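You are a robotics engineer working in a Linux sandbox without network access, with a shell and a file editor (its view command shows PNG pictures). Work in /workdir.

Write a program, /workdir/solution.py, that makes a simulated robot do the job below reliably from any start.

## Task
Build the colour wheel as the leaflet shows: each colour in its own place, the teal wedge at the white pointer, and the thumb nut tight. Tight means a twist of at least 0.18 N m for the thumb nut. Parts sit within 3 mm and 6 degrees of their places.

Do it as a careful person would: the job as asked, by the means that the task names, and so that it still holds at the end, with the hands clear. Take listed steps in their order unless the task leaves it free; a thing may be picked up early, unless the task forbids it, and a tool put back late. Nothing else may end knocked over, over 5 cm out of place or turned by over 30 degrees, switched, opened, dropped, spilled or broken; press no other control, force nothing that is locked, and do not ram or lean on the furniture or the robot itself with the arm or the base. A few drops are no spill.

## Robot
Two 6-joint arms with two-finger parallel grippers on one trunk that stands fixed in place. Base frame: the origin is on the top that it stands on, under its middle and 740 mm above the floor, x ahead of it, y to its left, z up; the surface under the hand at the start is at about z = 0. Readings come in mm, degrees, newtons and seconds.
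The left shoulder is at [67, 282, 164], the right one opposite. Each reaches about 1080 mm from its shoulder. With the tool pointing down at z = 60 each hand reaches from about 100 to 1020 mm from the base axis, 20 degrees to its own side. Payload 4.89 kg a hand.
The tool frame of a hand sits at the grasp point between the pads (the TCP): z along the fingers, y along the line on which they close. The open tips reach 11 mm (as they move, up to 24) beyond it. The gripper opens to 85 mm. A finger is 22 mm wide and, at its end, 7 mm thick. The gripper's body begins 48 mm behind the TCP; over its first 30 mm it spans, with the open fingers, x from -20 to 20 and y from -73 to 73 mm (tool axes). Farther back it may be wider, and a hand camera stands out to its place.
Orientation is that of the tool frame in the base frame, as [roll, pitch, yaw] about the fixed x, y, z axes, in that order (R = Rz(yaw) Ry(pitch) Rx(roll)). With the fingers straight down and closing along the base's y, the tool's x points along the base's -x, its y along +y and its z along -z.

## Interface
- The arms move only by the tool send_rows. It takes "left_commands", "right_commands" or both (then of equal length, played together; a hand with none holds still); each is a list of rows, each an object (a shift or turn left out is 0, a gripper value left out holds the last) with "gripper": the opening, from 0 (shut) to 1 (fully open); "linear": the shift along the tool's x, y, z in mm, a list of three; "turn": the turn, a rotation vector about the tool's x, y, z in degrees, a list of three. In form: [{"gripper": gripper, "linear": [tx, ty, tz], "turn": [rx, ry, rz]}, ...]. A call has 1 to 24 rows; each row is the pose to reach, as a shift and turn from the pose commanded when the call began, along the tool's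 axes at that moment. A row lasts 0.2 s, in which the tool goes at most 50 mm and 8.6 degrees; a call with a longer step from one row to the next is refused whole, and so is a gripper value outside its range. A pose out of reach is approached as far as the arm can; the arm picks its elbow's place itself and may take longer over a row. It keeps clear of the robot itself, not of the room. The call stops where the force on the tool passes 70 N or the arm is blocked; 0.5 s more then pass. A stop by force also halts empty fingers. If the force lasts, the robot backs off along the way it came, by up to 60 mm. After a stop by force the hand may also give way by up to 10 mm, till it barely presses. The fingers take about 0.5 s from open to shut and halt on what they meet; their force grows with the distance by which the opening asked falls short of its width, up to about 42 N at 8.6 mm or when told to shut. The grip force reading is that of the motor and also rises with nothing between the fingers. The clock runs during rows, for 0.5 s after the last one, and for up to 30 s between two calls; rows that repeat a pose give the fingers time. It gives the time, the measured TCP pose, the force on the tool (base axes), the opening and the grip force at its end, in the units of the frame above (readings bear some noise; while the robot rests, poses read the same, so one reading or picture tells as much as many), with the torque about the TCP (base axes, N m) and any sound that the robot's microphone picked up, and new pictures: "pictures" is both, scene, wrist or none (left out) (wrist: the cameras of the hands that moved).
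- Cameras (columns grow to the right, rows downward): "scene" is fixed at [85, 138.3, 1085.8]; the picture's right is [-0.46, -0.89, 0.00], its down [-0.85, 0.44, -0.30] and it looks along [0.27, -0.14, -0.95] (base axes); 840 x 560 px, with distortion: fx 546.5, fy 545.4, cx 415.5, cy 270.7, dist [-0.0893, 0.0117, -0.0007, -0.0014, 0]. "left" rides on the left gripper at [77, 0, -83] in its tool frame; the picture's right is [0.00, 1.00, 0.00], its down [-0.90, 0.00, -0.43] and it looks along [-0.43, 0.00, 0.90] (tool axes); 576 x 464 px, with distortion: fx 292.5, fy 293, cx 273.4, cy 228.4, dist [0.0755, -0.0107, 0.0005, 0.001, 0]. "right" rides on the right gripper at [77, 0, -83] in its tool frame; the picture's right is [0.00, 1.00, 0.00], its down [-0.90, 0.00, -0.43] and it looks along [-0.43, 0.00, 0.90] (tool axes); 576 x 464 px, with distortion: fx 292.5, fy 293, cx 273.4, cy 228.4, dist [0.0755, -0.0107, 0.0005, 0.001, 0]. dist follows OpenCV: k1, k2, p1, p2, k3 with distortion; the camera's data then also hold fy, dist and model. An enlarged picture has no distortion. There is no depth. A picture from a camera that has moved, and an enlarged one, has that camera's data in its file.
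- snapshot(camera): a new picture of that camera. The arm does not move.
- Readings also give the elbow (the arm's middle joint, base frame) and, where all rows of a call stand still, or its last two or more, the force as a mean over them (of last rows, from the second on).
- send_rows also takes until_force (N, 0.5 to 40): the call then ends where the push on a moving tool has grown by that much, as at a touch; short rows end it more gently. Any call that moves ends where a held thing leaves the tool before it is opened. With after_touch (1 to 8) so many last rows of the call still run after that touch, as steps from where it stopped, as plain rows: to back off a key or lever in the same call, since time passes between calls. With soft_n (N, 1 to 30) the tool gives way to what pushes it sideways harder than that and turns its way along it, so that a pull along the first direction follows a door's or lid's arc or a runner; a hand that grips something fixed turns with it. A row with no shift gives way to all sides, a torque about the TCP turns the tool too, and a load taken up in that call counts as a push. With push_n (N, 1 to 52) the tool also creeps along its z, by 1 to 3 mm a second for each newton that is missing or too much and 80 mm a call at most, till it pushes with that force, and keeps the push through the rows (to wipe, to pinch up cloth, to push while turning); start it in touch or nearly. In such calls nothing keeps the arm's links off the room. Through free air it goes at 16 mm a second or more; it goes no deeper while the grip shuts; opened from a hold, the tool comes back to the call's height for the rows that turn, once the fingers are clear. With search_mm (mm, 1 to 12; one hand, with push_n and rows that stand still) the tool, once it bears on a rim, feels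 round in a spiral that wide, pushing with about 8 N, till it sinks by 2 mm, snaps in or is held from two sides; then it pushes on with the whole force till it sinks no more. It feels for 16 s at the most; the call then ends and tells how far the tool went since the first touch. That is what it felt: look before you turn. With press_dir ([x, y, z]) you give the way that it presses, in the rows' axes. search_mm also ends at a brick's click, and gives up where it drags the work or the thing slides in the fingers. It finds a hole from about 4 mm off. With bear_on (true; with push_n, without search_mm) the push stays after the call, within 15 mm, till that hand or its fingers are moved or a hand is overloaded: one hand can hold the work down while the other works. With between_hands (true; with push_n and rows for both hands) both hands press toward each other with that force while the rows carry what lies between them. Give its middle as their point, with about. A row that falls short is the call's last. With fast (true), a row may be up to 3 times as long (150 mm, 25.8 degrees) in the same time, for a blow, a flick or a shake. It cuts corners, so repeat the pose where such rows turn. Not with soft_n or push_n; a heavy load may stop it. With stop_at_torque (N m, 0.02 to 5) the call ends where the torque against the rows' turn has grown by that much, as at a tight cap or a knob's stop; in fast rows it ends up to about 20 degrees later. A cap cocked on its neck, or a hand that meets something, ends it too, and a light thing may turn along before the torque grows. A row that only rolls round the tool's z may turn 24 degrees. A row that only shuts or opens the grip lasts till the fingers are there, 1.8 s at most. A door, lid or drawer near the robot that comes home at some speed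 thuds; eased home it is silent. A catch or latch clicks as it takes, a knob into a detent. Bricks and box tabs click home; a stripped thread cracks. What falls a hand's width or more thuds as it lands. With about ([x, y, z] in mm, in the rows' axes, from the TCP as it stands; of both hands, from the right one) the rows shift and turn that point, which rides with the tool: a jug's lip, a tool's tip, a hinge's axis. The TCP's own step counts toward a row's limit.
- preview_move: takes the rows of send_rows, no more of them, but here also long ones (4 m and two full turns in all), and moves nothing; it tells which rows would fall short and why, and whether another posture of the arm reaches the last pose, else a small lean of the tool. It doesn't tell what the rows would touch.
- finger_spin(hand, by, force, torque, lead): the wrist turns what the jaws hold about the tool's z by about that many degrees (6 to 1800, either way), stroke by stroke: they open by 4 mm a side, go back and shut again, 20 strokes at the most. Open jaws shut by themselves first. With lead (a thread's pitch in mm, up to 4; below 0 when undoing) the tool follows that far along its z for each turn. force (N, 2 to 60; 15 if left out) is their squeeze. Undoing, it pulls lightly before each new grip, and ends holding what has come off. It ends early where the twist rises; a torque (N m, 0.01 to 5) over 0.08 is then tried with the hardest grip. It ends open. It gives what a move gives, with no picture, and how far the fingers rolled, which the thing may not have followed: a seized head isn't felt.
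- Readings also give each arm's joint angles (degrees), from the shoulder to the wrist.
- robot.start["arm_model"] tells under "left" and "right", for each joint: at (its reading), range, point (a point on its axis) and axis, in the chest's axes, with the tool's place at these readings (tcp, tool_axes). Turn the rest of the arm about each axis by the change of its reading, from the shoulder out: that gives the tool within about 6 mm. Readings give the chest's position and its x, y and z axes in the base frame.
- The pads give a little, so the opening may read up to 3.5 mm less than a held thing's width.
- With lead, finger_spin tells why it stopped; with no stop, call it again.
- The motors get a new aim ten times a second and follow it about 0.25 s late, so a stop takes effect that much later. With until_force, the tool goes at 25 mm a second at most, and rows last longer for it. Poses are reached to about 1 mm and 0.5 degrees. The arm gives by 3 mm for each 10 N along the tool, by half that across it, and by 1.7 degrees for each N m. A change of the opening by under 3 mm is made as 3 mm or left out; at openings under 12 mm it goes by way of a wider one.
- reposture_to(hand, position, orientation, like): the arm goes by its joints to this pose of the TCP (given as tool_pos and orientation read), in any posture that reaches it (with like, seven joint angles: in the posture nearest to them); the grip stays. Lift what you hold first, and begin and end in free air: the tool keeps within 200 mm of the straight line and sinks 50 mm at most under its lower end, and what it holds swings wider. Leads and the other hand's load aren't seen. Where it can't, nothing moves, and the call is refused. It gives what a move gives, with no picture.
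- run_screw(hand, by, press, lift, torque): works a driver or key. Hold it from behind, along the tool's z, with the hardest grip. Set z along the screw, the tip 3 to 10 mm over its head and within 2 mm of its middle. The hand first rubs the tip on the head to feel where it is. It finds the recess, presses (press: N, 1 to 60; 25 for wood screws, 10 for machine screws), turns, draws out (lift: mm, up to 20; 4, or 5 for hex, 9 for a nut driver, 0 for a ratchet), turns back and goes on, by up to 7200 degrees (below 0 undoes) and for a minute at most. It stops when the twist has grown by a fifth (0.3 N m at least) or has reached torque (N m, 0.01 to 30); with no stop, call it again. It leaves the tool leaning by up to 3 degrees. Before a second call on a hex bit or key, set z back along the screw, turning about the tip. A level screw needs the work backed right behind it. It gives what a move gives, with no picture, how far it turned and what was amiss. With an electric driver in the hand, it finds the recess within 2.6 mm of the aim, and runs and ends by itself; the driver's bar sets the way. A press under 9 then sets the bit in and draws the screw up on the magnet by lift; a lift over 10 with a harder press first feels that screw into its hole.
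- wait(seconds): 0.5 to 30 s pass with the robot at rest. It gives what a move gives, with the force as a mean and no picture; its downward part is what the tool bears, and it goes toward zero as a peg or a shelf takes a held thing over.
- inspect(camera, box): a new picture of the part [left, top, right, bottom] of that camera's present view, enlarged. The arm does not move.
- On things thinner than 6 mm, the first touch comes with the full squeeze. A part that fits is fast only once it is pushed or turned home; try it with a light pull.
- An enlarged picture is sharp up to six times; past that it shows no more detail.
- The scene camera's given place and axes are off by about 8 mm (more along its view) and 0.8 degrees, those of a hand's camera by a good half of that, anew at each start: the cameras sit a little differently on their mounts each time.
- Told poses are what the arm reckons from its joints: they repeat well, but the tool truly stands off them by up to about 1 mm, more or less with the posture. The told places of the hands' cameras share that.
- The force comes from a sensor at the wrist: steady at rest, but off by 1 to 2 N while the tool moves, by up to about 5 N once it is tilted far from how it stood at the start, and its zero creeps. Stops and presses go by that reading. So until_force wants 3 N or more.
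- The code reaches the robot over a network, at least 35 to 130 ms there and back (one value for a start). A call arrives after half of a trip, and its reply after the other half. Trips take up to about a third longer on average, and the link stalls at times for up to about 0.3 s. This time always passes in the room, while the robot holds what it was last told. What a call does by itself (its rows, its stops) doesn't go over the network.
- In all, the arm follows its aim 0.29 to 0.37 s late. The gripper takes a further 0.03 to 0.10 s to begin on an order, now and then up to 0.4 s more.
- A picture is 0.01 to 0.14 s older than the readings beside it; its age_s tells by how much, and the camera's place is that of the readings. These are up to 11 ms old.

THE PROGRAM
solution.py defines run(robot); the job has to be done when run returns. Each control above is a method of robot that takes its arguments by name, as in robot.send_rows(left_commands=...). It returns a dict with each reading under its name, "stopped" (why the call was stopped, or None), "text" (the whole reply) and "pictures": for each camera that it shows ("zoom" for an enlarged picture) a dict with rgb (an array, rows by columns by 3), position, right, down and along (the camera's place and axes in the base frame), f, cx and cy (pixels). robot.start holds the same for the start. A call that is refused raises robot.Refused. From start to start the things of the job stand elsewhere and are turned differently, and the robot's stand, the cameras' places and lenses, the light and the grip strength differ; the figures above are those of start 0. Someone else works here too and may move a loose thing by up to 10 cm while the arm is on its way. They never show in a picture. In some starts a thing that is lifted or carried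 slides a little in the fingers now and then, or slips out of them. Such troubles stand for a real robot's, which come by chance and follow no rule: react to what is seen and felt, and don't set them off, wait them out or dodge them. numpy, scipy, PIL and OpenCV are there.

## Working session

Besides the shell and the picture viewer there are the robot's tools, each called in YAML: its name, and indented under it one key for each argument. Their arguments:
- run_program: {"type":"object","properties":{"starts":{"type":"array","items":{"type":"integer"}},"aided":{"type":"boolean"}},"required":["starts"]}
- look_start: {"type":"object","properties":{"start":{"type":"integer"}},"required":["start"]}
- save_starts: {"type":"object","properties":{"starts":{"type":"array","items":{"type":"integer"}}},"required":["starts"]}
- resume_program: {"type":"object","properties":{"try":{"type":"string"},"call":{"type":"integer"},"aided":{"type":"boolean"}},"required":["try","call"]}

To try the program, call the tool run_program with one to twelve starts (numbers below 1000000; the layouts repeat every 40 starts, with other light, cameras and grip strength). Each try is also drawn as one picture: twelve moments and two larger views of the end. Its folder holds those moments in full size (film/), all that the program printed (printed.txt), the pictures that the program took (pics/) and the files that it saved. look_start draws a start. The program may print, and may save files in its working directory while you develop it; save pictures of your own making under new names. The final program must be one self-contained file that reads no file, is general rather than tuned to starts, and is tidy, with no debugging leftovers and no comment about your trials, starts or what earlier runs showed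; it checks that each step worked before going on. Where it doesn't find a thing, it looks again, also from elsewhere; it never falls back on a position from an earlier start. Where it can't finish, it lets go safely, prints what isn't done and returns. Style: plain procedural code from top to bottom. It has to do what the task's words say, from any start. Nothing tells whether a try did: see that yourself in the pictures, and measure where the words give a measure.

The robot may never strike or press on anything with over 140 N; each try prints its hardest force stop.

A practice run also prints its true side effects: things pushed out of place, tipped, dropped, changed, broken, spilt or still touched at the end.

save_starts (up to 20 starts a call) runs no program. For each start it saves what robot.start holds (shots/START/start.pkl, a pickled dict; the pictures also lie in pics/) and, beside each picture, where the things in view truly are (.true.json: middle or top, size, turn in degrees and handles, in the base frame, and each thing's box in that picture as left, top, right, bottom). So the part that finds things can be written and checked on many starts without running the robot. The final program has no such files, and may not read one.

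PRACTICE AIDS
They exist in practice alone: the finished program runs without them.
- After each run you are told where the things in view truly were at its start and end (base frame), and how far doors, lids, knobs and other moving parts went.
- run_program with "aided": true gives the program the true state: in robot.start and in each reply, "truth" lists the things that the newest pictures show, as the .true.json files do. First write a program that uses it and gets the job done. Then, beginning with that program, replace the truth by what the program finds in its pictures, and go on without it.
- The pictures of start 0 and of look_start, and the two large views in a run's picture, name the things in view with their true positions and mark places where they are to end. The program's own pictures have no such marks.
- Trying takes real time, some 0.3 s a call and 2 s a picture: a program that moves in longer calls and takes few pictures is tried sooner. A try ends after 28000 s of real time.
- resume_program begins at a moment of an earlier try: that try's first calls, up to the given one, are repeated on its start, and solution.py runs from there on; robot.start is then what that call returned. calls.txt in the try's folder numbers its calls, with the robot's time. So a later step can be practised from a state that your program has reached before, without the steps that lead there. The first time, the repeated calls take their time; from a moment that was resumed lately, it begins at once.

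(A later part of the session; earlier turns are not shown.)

run_program:
  starts: [412,413,414,415,416,417,418,419,420,421,422,423]

```text
start 412: the program ran to its end; ended at 1367 s after 862 calls; force stops 0; side effects: none; picture: runs/044_start412/film.png
truly, at the start (base frame, mm): teal wedge middle [225.0, -317.0, 28.0], turned 151.0 degrees; navy wedge middle [166.0, 197.0, 16.0], turned -16.0 degrees; plum wedge middle [358.0, -244.0, 28.0], turned -110.0 degrees; pink wedge middle [362.0, 230.0, 28.0], turned 90.0 degrees; red wedge middle [185.0, -187.0, 24.0], turned 118.0 degrees; coral wedge middle [458.0, 230.0, 28.0], turned -90.0 degrees; mustard wedge middle [323.0, -136.0, 28.0], turned -100.0 degrees; cream wedge middle [197.0, 344.0, 25.0], turned 172.0 degrees; brown wedge middle [462.0, -150.0, 28.0], turned 90.0 degrees; sage wedge middle [358.0, 325.0, 28.0], turned -80.0 degrees; white sample disc middle [355.0, 420.0, 23.0], turned -90.0 degrees; grey sample disc middle [248.0, 457.0, 23.0], turned -30.0 degrees; black sample disc middle [445.0, 420.0, 23.0], turned -90.0 degrees; gold sample disc middle [460.0, 325.0, 23.0], turned -90.0 degrees; hub plate middle [465.0, -260.0, 21.0], turned -90.0 degrees; steel washer middle [330.0, -345.0, 22.0], turned -90.0 degrees
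truly, at the end (base frame, mm): teal wedge middle [415.0, 38.0, 51.0], turned -90.0 degrees; navy wedge middle [403.0, 0.0, 51.0], turned -126.0 degrees; plum wedge middle [371.0, -23.0, 51.0], turned -162.0 degrees; pink wedge middle [332.0, -22.0, 51.0], turned 162.0 degrees; red wedge middle [300.0, 1.0, 51.0], turned 126.0 degrees; coral wedge middle [288.0, 38.0, 51.0], turned 90.0 degrees; mustard wedge middle [301.0, 75.0, 51.0], turned 54.0 degrees; cream wedge middle [333.0, 98.0, 51.0], turned 18.0 degrees; brown wedge middle [372.0, 98.0, 51.0], turned -18.0 degrees; sage wedge middle [404.0, 75.0, 51.0], turned -54.0 degrees; white sample disc middle [448.0, 133.0, 47.0], turned -134.0 degrees; grey sample disc middle [448.0, -58.0, 47.0], turned -7.0 degrees; black sample disc middle [256.0, -58.0, 47.0], turned -156.0 degrees; gold sample disc middle [256.0, 134.0, 47.0], turned -124.0 degrees; hub plate middle [352.0, 38.0, 59.0], turned -60.0 degrees; steel washer middle [351.0, 38.0, 70.0], turned -38.0 degrees
The wheel is built and the thumb nut is tight.

start 413: the program ran to its end; ended at 1483 s after 889 calls; force stops 0; side effects: none; picture: runs/044_start413/film.png
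truly, at the start (base frame, mm): teal wedge middle [134.0, 100.0, 24.0], turned 46.0 degrees; navy wedge middle [144.0, 585.0, 25.0], turned 133.0 degrees; plum wedge middle [308.0, 106.0, 28.0], turned -110.0 degrees; pink wedge middle [312.0, 580.0, 28.0], turned 90.0 degrees; red wedge middle [165.0, 208.0, 28.0], turned 167.0 degrees; coral wedge middle [398.0, 579.0, 28.0], turned 90.0 degrees; mustard wedge middle [308.0, 199.0, 28.0], turned -65.0 degrees; cream wedge middle [155.0, 723.0, 28.0], turned -12.0 degrees; brown wedge middle [421.0, 210.0, 28.0], turned 10.0 degrees; sage wedge middle [308.0, 675.0, 28.0], turned -80.0 degrees; white sample disc middle [305.0, 770.0, 23.0], turned -90.0 degrees; grey sample disc middle [238.0, 814.0, 23.0], turned -47.0 degrees; black sample disc middle [142.0, 827.0, 17.0], turned 52.0 degrees; gold sample disc middle [410.0, 675.0, 23.0], turned -90.0 degrees; hub plate middle [415.0, 90.0, 21.0], turned -90.0 degrees; steel washer middle [280.0, 5.0, 22.0], turned -90.0 degrees
truly, at the end (base frame, mm): teal wedge middle [367.0, 389.0, 51.0], turned -90.0 degrees; navy wedge middle [356.0, 351.0, 51.0], turned -126.0 degrees; plum wedge middle [324.0, 328.0, 51.0], turned -162.0 degrees; pink wedge middle [284.0, 329.0, 51.0], turned 162.0 degrees; coral wedge middle [240.0, 388.0, 51.0], turned 90.0 degrees; mustard wedge middle [252.0, 426.0, 51.0], turned 54.0 degrees; cream wedge middle [284.0, 450.0, 51.0], turned 17.0 degrees; sage wedge middle [356.0, 426.0, 51.0], turned -54.0 degrees; white sample disc middle [400.0, 485.0, 47.0], turned -129.0 degrees; grey sample disc middle [401.0, 292.0, 47.0], turned -121.0 degrees; black sample disc middle [209.0, 292.0, 47.0], turned -45.0 degrees; gold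 sample disc middle [208.0, 485.0, 47.0], turned -72.0 degrees; hub plate middle [304.0, 389.0, 59.0], turned -39.0 degrees; oak drawer middle [320.0, -560.0, 53.0], turned -90.0 degrees; drawer leaflet middle [589.0, -560.0, 133.0], turned -90.0 degrees; colour leaflet middle [581.0, 390.0, 133.0], turned -90.0 degrees
The wheel is built and the thumb nut is tight.

start 414: the program ran to its end; ended at 1303 s after 834 calls; force stops 0; side effects: none; picture: runs/044_start414/film.png
truly, at the start (base frame, mm): teal wedge middle [164.0, -297.0, 16.0], turned -66.0 degrees; navy wedge middle [218.0, 229.0, 28.0], turned 47.0 degrees; plum wedge middle [358.0, -244.0, 28.0], turned -110.0 degrees; pink wedge middle [362.0, 230.0, 28.0], turned 90.0 degrees; red wedge middle [159.0, -168.0, 16.0], turned 14.0 degrees; coral wedge middle [458.0, 230.0, 28.0], turned -90.0 degrees; mustard wedge middle [358.0, -151.0, 28.0], turned -65.0 degrees; cream wedge middle [192.0, 345.0, 25.0], turned 141.0 degrees; brown wedge middle [462.0, -150.0, 28.0], turned 90.0 degrees; sage wedge middle [358.0, 325.0, 28.0], turned -80.0 degrees; white sample disc middle [320.0, 397.0, 23.0], turned -177.0 degrees; grey sample disc middle [227.0, 429.0, 23.0], turned -69.0 degrees; black sample disc middle [445.0, 420.0, 23.0], turned -90.0 degrees; gold sample disc middle [460.0, 325.0, 23.0], turned -90.0 degrees; hub plate middle [465.0, -260.0, 21.0], turned -90.0 degrees; steel washer middle [330.0, -345.0, 22.0], turned -90.0 degrees
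truly, at the end (base frame, mm): teal wedge middle [417.0, 42.0, 51.0], turned -90.0 degrees; navy wedge middle [405.0, 5.0, 51.0], turned -126.0 degrees; plum wedge middle [373.0, -18.0, 51.0], turned -162.0 degrees; pink wedge middle [333.0, -18.0, 51.0], turned 162.0 degrees; red wedge middle [302.0, 5.0, 51.0], turned 126.0 degrees; coral wedge middle [291.0, 42.0, 51.0], turned 90.0 degrees; mustard wedge middle [302.0, 80.0, 51.0], turned 54.0 degrees; cream wedge middle [334.0, 103.0, 51.0], turned 18.0 degrees; brown wedge middle [374.0, 102.0, 51.0], turned -18.0 degrees; sage wedge middle [405.0, 79.0, 51.0], turned -54.0 degrees; white sample disc middle [450.0, 138.0, 47.0], turned 138.0 degrees; grey sample disc middle [450.0, -54.0, 47.0], turned -16.0 degrees; black sample disc middle [257.0, -54.0, 47.0], turned -169.0 degrees; gold sample disc middle [258.0, 139.0, 47.0], turned -132.0 degrees; hub plate middle [354.0, 42.0, 59.0], turned -44.0 degrees; thumb nut middle [354.0, 42.0, 85.0], turned -21.0 degrees
The wheel is built and the thumb nut is tight.

start 415: the program ran to its end; ended at 1441 s after 918 calls; force stops 0; side effects: none; picture: runs/044_start415/film.png
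truly, at the start (base frame, mm): teal wedge middle [155.0, -264.0, 16.0], turned -123.0 degrees; navy wedge middle [243.0, 195.0, 28.0], turned -60.0 degrees; plum wedge middle [358.0, -294.0, 28.0], turned -110.0 degrees; pink wedge middle [362.0, 180.0, 28.0], turned 90.0 degrees; red wedge middle [258.0, -200.0, 28.0], turned -80.0 degrees; coral wedge middle [457.0, 180.0, 28.0], turned -90.0 degrees; mustard wedge middle [358.0, -201.0, 28.0], turned -65.0 degrees; cream wedge middle [229.0, 287.0, 28.0], turned -107.0 degrees; brown wedge middle [463.0, -200.0, 28.0], turned 90.0 degrees; sage wedge middle [357.0, 275.0, 28.0], turned -80.0 degrees; white sample disc middle [315.0, 431.0, 18.0], turned 31.0 degrees; black sample disc middle [445.0, 370.0, 23.0], turned -90.0 degrees; gold sample disc middle [460.0, 275.0, 23.0], turned -90.0 degrees; hub plate middle [465.0, -310.0, 21.0], turned -90.0 degrees; steel washer middle [330.0, -395.0, 22.0], turned -90.0 degrees; colour leaflet middle [631.0, -10.0, 133.0], turned -90.0 degrees
truly, at the end (base frame, mm): teal wedge middle [417.0, -9.0, 51.0], turned -90.0 degrees; navy wedge middle [404.0, -45.0, 51.0], turned -126.0 degrees; plum wedge middle [372.0, -69.0, 51.0], turned -162.0 degrees; pink wedge middle [334.0, -69.0, 51.0], turned 162.0 degrees; red wedge middle [302.0, -46.0, 51.0], turned 126.0 degrees; coral wedge middle [289.0, -8.0, 51.0], turned 90.0 degrees; mustard wedge middle [302.0, 29.0, 51.0], turned 55.0 degrees; cream wedge middle [334.0, 52.0, 51.0], turned 17.0 degrees; brown wedge middle [373.0, 52.0, 51.0], turned -18.0 degrees; sage wedge middle [405.0, 28.0, 51.0], turned -54.0 degrees; white sample disc middle [449.0, 88.0, 47.0], turned -56.0 degrees; grey sample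 disc middle [449.0, -105.0, 47.0], turned 57.0 degrees; black sample disc middle [257.0, -105.0, 47.0], turned -150.0 degrees; gold sample disc middle [257.0, 87.0, 47.0], turned -123.0 degrees; hub plate middle [354.0, -8.0, 59.0], turned -53.0 degrees; thumb nut middle [353.0, -9.0, 85.0], turned -93.0 degrees
The wheel is built and the thumb nut is tight.

start 416: the program ran to its end; ended at 1296 s after 806 calls; force stops 0; side effects: none; picture: runs/044_start416/film.png
truly, at the start (base frame, mm): teal wedge middle [163.0, -298.0, 16.0], turned 85.0 degrees; navy wedge middle [153.0, 276.0, 16.0], turned -146.0 degrees; plum wedge middle [358.0, -244.0, 28.0], turned -110.0 degrees; pink wedge middle [362.0, 230.0, 28.0], turned 90.0 degrees; red wedge middle [197.0, -154.0, 26.0], turned 135.0 degrees; coral wedge middle [458.0, 230.0, 28.0], turned -90.0 degrees; mustard wedge middle [358.0, -151.0, 28.0], turned -65.0 degrees; cream wedge middle [258.0, 326.0, 28.0], turned -110.0 degrees; brown wedge middle [462.0, -150.0, 28.0], turned 90.0 degrees; sage wedge middle [358.0, 325.0, 28.0], turned -80.0 degrees; white sample disc middle [316.0, 435.0, 23.0], turned 33.0 degrees; grey sample disc middle [254.0, 434.0, 23.0], turned 60.0 degrees; black sample disc middle [445.0, 420.0, 23.0], turned -90.0 degrees; gold sample disc middle [460.0, 325.0, 23.0], turned -90.0 degrees; hub plate middle [465.0, -260.0, 21.0], turned -90.0 degrees; steel washer middle [330.0, -345.0, 22.0], turned -90.0 degrees
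truly, at the end (base frame, mm): teal wedge middle [417.0, 41.0, 51.0], turned -89.0 degrees; navy wedge middle [404.0, 4.0, 51.0], turned -126.0 degrees; plum wedge middle [373.0, -19.0, 51.0], turned -161.0 degrees; pink wedge middle [334.0, -20.0, 51.0], turned 162.0 degrees; red wedge middle [302.0, 3.0, 51.0], turned 127.0 degrees; coral wedge middle [289.0, 40.0, 51.0], turned 90.0 degrees; mustard wedge middle [301.0, 77.0, 51.0], turned 54.0 degrees; cream wedge middle [333.0, 101.0, 51.0], turned 18.0 degrees; brown wedge middle [372.0, 102.0, 51.0], turned -17.0 degrees; sage wedge middle [404.0, 78.0, 51.0], turned -53.0 degrees; white sample disc middle [448.0, 137.0, 47.0], turned -13.0 degrees; grey sample disc middle [450.0, -55.0, 47.0], turned -19.0 degrees; black sample disc middle [258.0, -56.0, 47.0], turned -163.0 degrees; gold sample disc middle [256.0, 136.0, 47.0], turned -130.0 degrees; hub plate middle [353.0, 41.0, 59.0], turned -48.0 degrees; thumb nut middle [353.0, 41.0, 85.0], turned -20.0 degrees
The wheel is built and the thumb nut is tight.

start 417: the program ran to its end; ended at 1360 s after 857 calls; force stops 0; side effects: none; picture: runs/044_start417/film.png
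truly, at the start (base frame, mm): teal wedge middle [186.0, -280.0, 22.0], turned -27.0 degrees; navy wedge middle [167.0, 169.0, 16.0], turned 38.0 degrees; plum wedge middle [358.0, -244.0, 28.0], turned -110.0 degrees; pink wedge middle [362.0, 230.0, 28.0], turned 90.0 degrees; red wedge middle [184.0, -164.0, 23.0], turned -105.0 degrees; coral wedge middle [458.0, 230.0, 28.0], turned -90.0 degrees; mustard wedge middle [358.0, -151.0, 28.0], turned -65.0 degrees; cream wedge middle [172.0, 329.0, 16.0], turned -178.0 degrees; brown wedge middle [454.0, -142.0, 28.0], turned 25.0 degrees; sage wedge middle [358.0, 325.0, 28.0], turned -80.0 degrees; white sample disc middle [304.0, 483.0, 17.0], turned -55.0 degrees; grey sample disc middle [231.0, 406.0, 23.0], turned -80.0 degrees; black sample disc middle [289.0, 421.0, 23.0], turned 80.0 degrees; gold sample disc middle [460.0, 325.0, 23.0], turned -90.0 degrees; hub plate middle [465.0, -260.0, 21.0], turned -90.0 degrees; steel washer middle [330.0, -345.0, 22.0], turned -90.0 degrees
truly, at the end (base frame, mm): teal wedge middle [416.0, 41.0, 51.0], turned -90.0 degrees; navy wedge middle [404.0, 4.0, 51.0], turned -126.0 degrees; plum wedge middle [372.0, -19.0, 51.0], turned -162.0 degrees; pink wedge middle [333.0, -19.0, 51.0], turned 162.0 degrees; red wedge middle [301.0, 3.0, 51.0], turned 126.0 degrees; coral wedge middle [289.0, 41.0, 51.0], turned 90.0 degrees; mustard wedge middle [302.0, 79.0, 51.0], turned 54.0 degrees; cream wedge middle [334.0, 101.0, 51.0], turned 17.0 degrees; brown wedge middle [373.0, 102.0, 51.0], turned -18.0 degrees; sage wedge middle [405.0, 79.0, 51.0], turned -54.0 degrees; white sample disc middle [449.0, 136.0, 47.0], turned -148.0 degrees; grey sample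 disc middle [449.0, -55.0, 47.0], turned -29.0 degrees; black sample disc middle [256.0, -54.0, 47.0], turned 1.0 degrees; gold sample disc middle [257.0, 138.0, 47.0], turned -125.0 degrees; hub plate middle [353.0, 41.0, 59.0], turned -57.0 degrees; thumb nut middle [353.0, 41.0, 85.0], turned -10.0 degrees
The wheel is built and the thumb nut is tight.

start 418: the program ran to its end; ended at 1344 s after 859 calls; force stops 0; side effects: none; picture: runs/044_start418/film.png
truly, at the start (base frame, mm): teal wedge middle [183.0, -72.0, 22.0], turned -147.0 degrees; plum wedge middle [358.0, -44.0, 28.0], turned -110.0 degrees; pink wedge middle [362.0, 430.0, 28.0], turned 90.0 degrees; red wedge middle [258.0, 50.0, 28.0], turned -80.0 degrees; coral wedge middle [458.0, 430.0, 28.0], turned -90.0 degrees; mustard wedge middle [358.0, 49.0, 28.0], turned -65.0 degrees; brown wedge middle [462.0, 50.0, 28.0], turned 90.0 degrees; sage wedge middle [358.0, 525.0, 28.0], turned -80.0 degrees; white sample disc middle [322.0, 662.0, 23.0], turned 82.0 degrees; grey sample disc middle [263.0, 646.0, 23.0], turned 1.0 degrees; black sample disc middle [445.0, 620.0, 23.0], turned -90.0 degrees; gold sample disc middle [460.0, 525.0, 23.0], turned -90.0 degrees; hub plate middle [465.0, -60.0, 21.0], turned -90.0 degrees; steel washer middle [330.0, -145.0, 22.0], turned -90.0 degrees; thumb nut middle [207.0, -151.0, 26.0], turned 101.0 degrees; colour leaflet middle [631.0, 240.0, 133.0], turned -90.0 degrees
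truly, at the end (base frame, mm): teal wedge middle [415.0, 240.0, 51.0], turned -90.0 degrees; navy wedge middle [403.0, 202.0, 51.0], turned -126.0 degrees; plum wedge middle [371.0, 180.0, 51.0], turned -162.0 degrees; pink wedge middle [332.0, 180.0, 51.0], turned 162.0 degrees; red wedge middle [300.0, 203.0, 51.0], turned 126.0 degrees; coral wedge middle [288.0, 241.0, 51.0], turned 90.0 degrees; mustard wedge middle [300.0, 278.0, 51.0], turned 54.0 degrees; cream wedge middle [332.0, 301.0, 51.0], turned 18.0 degrees; brown wedge middle [371.0, 301.0, 51.0], turned -18.0 degrees; sage wedge middle [403.0, 278.0, 51.0], turned -53.0 degrees; white sample disc middle [447.0, 336.0, 47.0], turned 23.0 degrees; grey sample disc middle [448.0, 144.0, 47.0], turned -91.0 degrees; black sample disc middle [255.0, 144.0, 47.0], turned -168.0 degrees; gold sample disc middle [256.0, 337.0, 47.0], turned -83.0 degrees; hub plate middle [351.0, 240.0, 59.0], turned -56.0 degrees; steel washer middle [351.0, 240.0, 70.0], turned -57.0 degrees
The wheel is built and the thumb nut is tight.

start 419: the program ran to its end; ended at 1534 s after 955 calls; force stops 0; side effects: none; picture: runs/044_start419/film.png
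truly, at the start (base frame, mm): teal wedge middle [178.0, -250.0, 22.0], turned -99.0 degrees; navy wedge middle [169.0, 236.0, 16.0], turned -101.0 degrees; plum wedge middle [358.0, -244.0, 28.0], turned -110.0 degrees; pink wedge middle [362.0, 230.0, 28.0], turned 90.0 degrees; red wedge middle [186.0, -157.0, 21.0], turned -156.0 degrees; coral wedge middle [458.0, 230.0, 28.0], turned -90.0 degrees; mustard wedge middle [347.0, -148.0, 28.0], turned 105.0 degrees; cream wedge middle [195.0, 343.0, 25.0], turned -125.0 degrees; brown wedge middle [462.0, -150.0, 28.0], turned 90.0 degrees; sage wedge middle [358.0, 325.0, 28.0], turned -80.0 degrees; white sample disc middle [195.0, 463.0, 18.0], turned 100.0 degrees; grey sample disc middle [299.0, 404.0, 23.0], turned -162.0 degrees; black sample disc middle [445.0, 420.0, 23.0], turned -90.0 degrees; gold sample disc middle [312.0, 482.0, 18.0], turned -145.0 degrees; hub plate middle [465.0, -260.0, 21.0], turned -90.0 degrees; steel washer middle [330.0, -345.0, 22.0], turned -90.0 degrees
truly, at the end (base frame, mm): teal wedge middle [417.0, 42.0, 51.0], turned -90.0 degrees; navy wedge middle [404.0, 4.0, 51.0], turned -126.0 degrees; plum wedge middle [373.0, -18.0, 51.0], turned -162.0 degrees; pink wedge middle [334.0, -19.0, 51.0], turned 162.0 degrees; red wedge middle [302.0, 5.0, 51.0], turned 126.0 degrees; coral wedge middle [290.0, 42.0, 51.0], turned 90.0 degrees; mustard wedge middle [303.0, 78.0, 51.0], turned 54.0 degrees; cream wedge middle [334.0, 101.0, 51.0], turned 18.0 degrees; brown wedge middle [373.0, 103.0, 51.0], turned -18.0 degrees; sage wedge middle [405.0, 79.0, 51.0], turned -54.0 degrees; white sample disc middle [450.0, 138.0, 47.0], turned 58.0 degrees; grey sample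 disc middle [449.0, -54.0, 47.0], turned 136.0 degrees; black sample disc middle [257.0, -54.0, 47.0], turned -161.0 degrees; gold sample disc middle [256.0, 138.0, 47.0], turned 127.0 degrees; hub plate middle [354.0, 42.0, 59.0], turned -54.0 degrees; steel washer middle [353.0, 42.0, 70.0], turned -39.0 degrees
The wheel is built and the thumb nut is tight.

start 420: the program ran to its end; ended at 1332 s after 844 calls; force stops 0; side effects: none; picture: runs/044_start420/film.png
truly, at the start (base frame, mm): teal wedge middle [178.0, -256.0, 22.0], turned 138.0 degrees; navy wedge middle [172.0, 156.0, 22.0], turned -90.0 degrees; plum wedge middle [358.0, -244.0, 28.0], turned -110.0 degrees; pink wedge middle [362.0, 230.0, 28.0], turned 90.0 degrees; red wedge middle [258.0, -150.0, 28.0], turned -80.0 degrees; coral wedge middle [458.0, 230.0, 28.0], turned -90.0 degrees; mustard wedge middle [358.0, -151.0, 28.0], turned -65.0 degrees; cream wedge middle [258.0, 326.0, 28.0], turned -110.0 degrees; brown wedge middle [462.0, -150.0, 28.0], turned 90.0 degrees; sage wedge middle [358.0, 325.0, 28.0], turned -80.0 degrees; white sample disc middle [182.0, 407.0, 18.0], turned 89.0 degrees; grey sample disc middle [277.0, 402.0, 23.0], turned 176.0 degrees; black sample disc middle [445.0, 420.0, 23.0], turned -90.0 degrees; gold sample disc middle [460.0, 325.0, 23.0], turned -90.0 degrees; hub plate middle [465.0, -260.0, 21.0], turned -90.0 degrees; steel washer middle [330.0, -345.0, 22.0], turned -90.0 degrees
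truly, at the end (base frame, mm): teal wedge middle [418.0, 42.0, 51.0], turned -90.0 degrees; navy wedge middle [405.0, 4.0, 51.0], turned -126.0 degrees; plum wedge middle [373.0, -18.0, 51.0], turned -162.0 degrees; pink wedge middle [334.0, -18.0, 51.0], turned 162.0 degrees; red wedge middle [302.0, 5.0, 51.0], turned 126.0 degrees; coral wedge middle [291.0, 43.0, 51.0], turned 90.0 degrees; mustard wedge middle [303.0, 79.0, 51.0], turned 54.0 degrees; cream wedge middle [335.0, 103.0, 51.0], turned 18.0 degrees; brown wedge middle [374.0, 102.0, 51.0], turned -18.0 degrees; sage wedge middle [405.0, 79.0, 51.0], turned -54.0 degrees; white sample disc middle [451.0, 138.0, 47.0], turned 24.0 degrees; grey sample disc middle [450.0, -54.0, 47.0], turned 111.0 degrees; black sample disc middle [258.0, -53.0, 47.0], turned -163.0 degrees; gold sample disc middle [258.0, 139.0, 47.0], turned -132.0 degrees; hub plate middle [355.0, 42.0, 59.0], turned -58.0 degrees; steel washer middle [355.0, 42.0, 70.0], turned -40.0 degrees
The wheel is built and the thumb nut is tight.

start 421: the program ran to its end; ended at 1488 s after 925 calls; force stops 0; side effects: none; picture: runs/044_start421/film.png
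truly, at the start (base frame, mm): teal wedge middle [185.0, -240.0, 23.0], turned -61.0 degrees; navy wedge middle [170.0, 254.0, 16.0], turned 179.0 degrees; plum wedge middle [358.0, -244.0, 28.0], turned -110.0 degrees; pink wedge middle [362.0, 230.0, 28.0], turned 90.0 degrees; red wedge middle [258.0, -150.0, 28.0], turned -80.0 degrees; coral wedge middle [478.0, 226.0, 28.0], turned -98.0 degrees; mustard wedge middle [358.0, -151.0, 28.0], turned -65.0 degrees; cream wedge middle [258.0, 326.0, 28.0], turned -110.0 degrees; brown wedge middle [462.0, -150.0, 28.0], turned 90.0 degrees; sage wedge middle [358.0, 325.0, 28.0], turned -80.0 degrees; white sample disc middle [294.0, 479.0, 19.0], turned -7.0 degrees; grey sample disc middle [275.0, 413.0, 23.0], turned -101.0 degrees; black sample disc middle [445.0, 420.0, 23.0], turned -90.0 degrees; gold sample disc middle [460.0, 325.0, 23.0], turned -90.0 degrees; hub plate middle [465.0, -260.0, 21.0], turned -90.0 degrees; steel washer middle [330.0, -345.0, 22.0], turned -90.0 degrees
truly, at the end (base frame, mm): teal wedge middle [416.0, 38.0, 51.0], turned -90.0 degrees; navy wedge middle [405.0, 0.0, 51.0], turned -126.0 degrees; plum wedge middle [373.0, -23.0, 51.0], turned -162.0 degrees; pink wedge middle [332.0, -23.0, 51.0], turned 162.0 degrees; red wedge middle [301.0, 1.0, 51.0], turned 126.0 degrees; coral wedge middle [289.0, 38.0, 51.0], turned 89.0 degrees; mustard wedge middle [301.0, 75.0, 51.0], turned 53.0 degrees; cream wedge middle [333.0, 99.0, 51.0], turned 18.0 degrees; brown wedge middle [373.0, 98.0, 51.0], turned -18.0 degrees; sage wedge middle [405.0, 75.0, 51.0], turned -54.0 degrees; white sample disc middle [448.0, 134.0, 47.0], turned -99.0 degrees; grey sample disc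 middle [449.0, -59.0, 47.0], turned -166.0 degrees; black sample disc middle [256.0, -58.0, 47.0], turned -172.0 degrees; gold sample disc middle [257.0, 134.0, 47.0], turned -132.0 degrees; hub plate middle [352.0, 38.0, 59.0], turned -44.0 degrees; thumb nut middle [353.0, 38.0, 85.0], turned -162.0 degrees
The wheel is built and the thumb nut is tight.

start 422: the program ran to its end; ended at 1380 s after 872 calls; force stops 0; side effects: none; picture: runs/044_start422/film.png
truly, at the start (base frame, mm): teal wedge middle [179.0, -293.0, 22.0], turned -54.0 degrees; navy wedge middle [195.0, 194.0, 25.0], turned -91.0 degrees; plum wedge middle [358.0, -294.0, 28.0], turned -110.0 degrees; pink wedge middle [362.0, 180.0, 28.0], turned 90.0 degrees; red wedge middle [258.0, -200.0, 28.0], turned -80.0 degrees; coral wedge middle [458.0, 180.0, 28.0], turned -90.0 degrees; mustard wedge middle [358.0, -201.0, 28.0], turned -65.0 degrees; cream wedge middle [233.0, 286.0, 28.0], turned -175.0 degrees; brown wedge middle [462.0, -200.0, 28.0], turned 90.0 degrees; sage wedge middle [358.0, 275.0, 28.0], turned -80.0 degrees; white sample disc middle [355.0, 370.0, 23.0], turned -90.0 degrees; grey sample disc middle [244.0, 384.0, 23.0], turned -154.0 degrees; black sample disc middle [445.0, 370.0, 23.0], turned -90.0 degrees; gold sample disc middle [304.0, 435.0, 17.0], turned -178.0 degrees; hub plate middle [465.0, -310.0, 21.0], turned -90.0 degrees; steel washer middle [330.0, -395.0, 22.0], turned -90.0 degrees
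truly, at the end (base frame, mm): teal wedge middle [416.0, -9.0, 51.0], turned -90.0 degrees; navy wedge middle [404.0, -46.0, 51.0], turned -126.0 degrees; plum wedge middle [373.0, -68.0, 51.0], turned -162.0 degrees; pink wedge middle [333.0, -69.0, 51.0], turned 163.0 degrees; red wedge middle [301.0, -45.0, 51.0], turned 126.0 degrees; coral wedge middle [289.0, -8.0, 51.0], turned 90.0 degrees; mustard wedge middle [302.0, 30.0, 51.0], turned 54.0 degrees; cream wedge middle [334.0, 52.0, 51.0], turned 17.0 degrees; brown wedge middle [373.0, 52.0, 51.0], turned -18.0 degrees; sage wedge middle [405.0, 29.0, 51.0], turned -54.0 degrees; white sample disc middle [449.0, 88.0, 47.0], turned -133.0 degrees; grey sample disc middle [449.0, -104.0, 47.0], turned 167.0 degrees; black sample disc middle [256.0, -104.0, 47.0], turned -154.0 degrees; gold sample disc middle [257.0, 87.0, 47.0], turned 78.0 degrees; hub plate middle [353.0, -8.0, 59.0], turned -48.0 degrees; steel washer middle [353.0, -9.0, 70.0], turned -30.0 degrees
The wheel is built and the thumb nut is tight.

start 423: the program ran to its end; ended at 1471 s after 939 calls; force stops 0; side effects: none; picture: runs/044_start423/film.png
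truly, at the start (base frame, mm): teal wedge middle [168.0, -289.0, 19.0], turned -31.0 degrees; navy wedge middle [186.0, 177.0, 23.0], turned 103.0 degrees; plum wedge middle [358.0, -294.0, 28.0], turned -110.0 degrees; pink wedge middle [362.0, 180.0, 28.0], turned 90.0 degrees; red wedge middle [258.0, -200.0, 28.0], turned -80.0 degrees; coral wedge middle [458.0, 180.0, 28.0], turned -90.0 degrees; mustard wedge middle [358.0, -201.0, 28.0], turned -65.0 degrees; cream wedge middle [185.0, 291.0, 23.0], turned -93.0 degrees; brown wedge middle [462.0, -200.0, 28.0], turned 90.0 degrees; sage wedge middle [358.0, 275.0, 28.0], turned -80.0 degrees; white sample disc middle [355.0, 370.0, 23.0], turned -90.0 degrees; grey sample disc middle [238.0, 379.0, 23.0], turned 92.0 degrees; black sample disc middle [302.0, 434.0, 17.0], turned -145.0 degrees; gold sample disc middle [460.0, 275.0, 23.0], turned -90.0 degrees; hub plate middle [465.0, -310.0, 21.0], turned -90.0 degrees; steel washer middle [330.0, -395.0, 22.0], turned -90.0 degrees
truly, at the end (base frame, mm): teal wedge middle [417.0, -12.0, 51.0], turned -90.0 degrees; navy wedge middle [404.0, -49.0, 51.0], turned -126.0 degrees; plum wedge middle [372.0, -72.0, 51.0], turned -162.0 degrees; pink wedge middle [333.0, -72.0, 51.0], turned 162.0 degrees; red wedge middle [301.0, -48.0, 51.0], turned 126.0 degrees; coral wedge middle [289.0, -10.0, 51.0], turned 90.0 degrees; mustard wedge middle [302.0, 27.0, 51.0], turned 54.0 degrees; cream wedge middle [334.0, 50.0, 51.0], turned 18.0 degrees; brown wedge middle [373.0, 50.0, 51.0], turned -19.0 degrees; sage wedge middle [404.0, 27.0, 51.0], turned -54.0 degrees; white sample disc middle [449.0, 85.0, 47.0], turned -137.0 degrees; grey sample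 disc middle [450.0, -107.0, 47.0], turned 149.0 degrees; black sample disc middle [257.0, -107.0, 47.0], turned -16.0 degrees; gold sample disc middle [257.0, 85.0, 47.0], turned -137.0 degrees; hub plate middle [354.0, -10.0, 59.0], turned -59.0 degrees; steel washer middle [354.0, -10.0, 70.0], turned -41.0 degrees
The wheel is built and the thumb nut is tight.
```

```bash
cd /workdir/dev; cat > ends.py <<'E'
import sys,glob,cv2,numpy as np,re
ims=[]
for r in sorted(glob.glob(f'/workdir/runs/{sys.argv[1]}_start*')):
    fs=sorted(glob.glob(r+'/pics/*_zoom.png'),key=lambda f:int(re.findall(r'(\d+)_zoom',f)[0]))
    calls=[l.split() for l in open(r+'/calls.txt')]
    last=max(k for k,c in enumerate(calls) if c[3]=='finger_spin'); after=sum(c[3]=='inspect' for c in calls[last:])
    for f in fs[-after+1],fs[-1]:
        im=cv2.resize(cv2.imread(f),(266,214),interpolation=cv2.INTER_AREA); cv2.putText(im,r[-3:],(4,18),0,0.6,(0,255,255),2); ims.append(im)
    print(r[-3:],'spins',sum(c[3]=='finger_spin' for c in calls),'pics',len(fs),'after',after,end=' | ')
while len(ims)%6: ims.append(ims[0]*0)
cv2.imwrite('/workdir/dev/a.png',np.vstack([np.hstack(ims[i:i+6]) for i in range(0,len(ims),6)]))
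E
python3 ends.py 044
```

```text
412 spins 3 pics 178 after 10 | 413 spins 3 pics 179 after 10 | 414 spins 3 pics 171 after 10 | 415 spins 3 pics 183 after 10 | 416 spins 3 pics 165 after 10 | 417 spins 3 pics 180 after 10 | 418 spins 3 pics 185 after 16 | 419 spins 3 pics 185 after 4 | 420 spins 3 pics 163 after 4 | 421 spins 3 pics 187 after 10 | 422 spins 3 pics 181 after 10 | 423 spins 4 pics 187 after 10 | 
```

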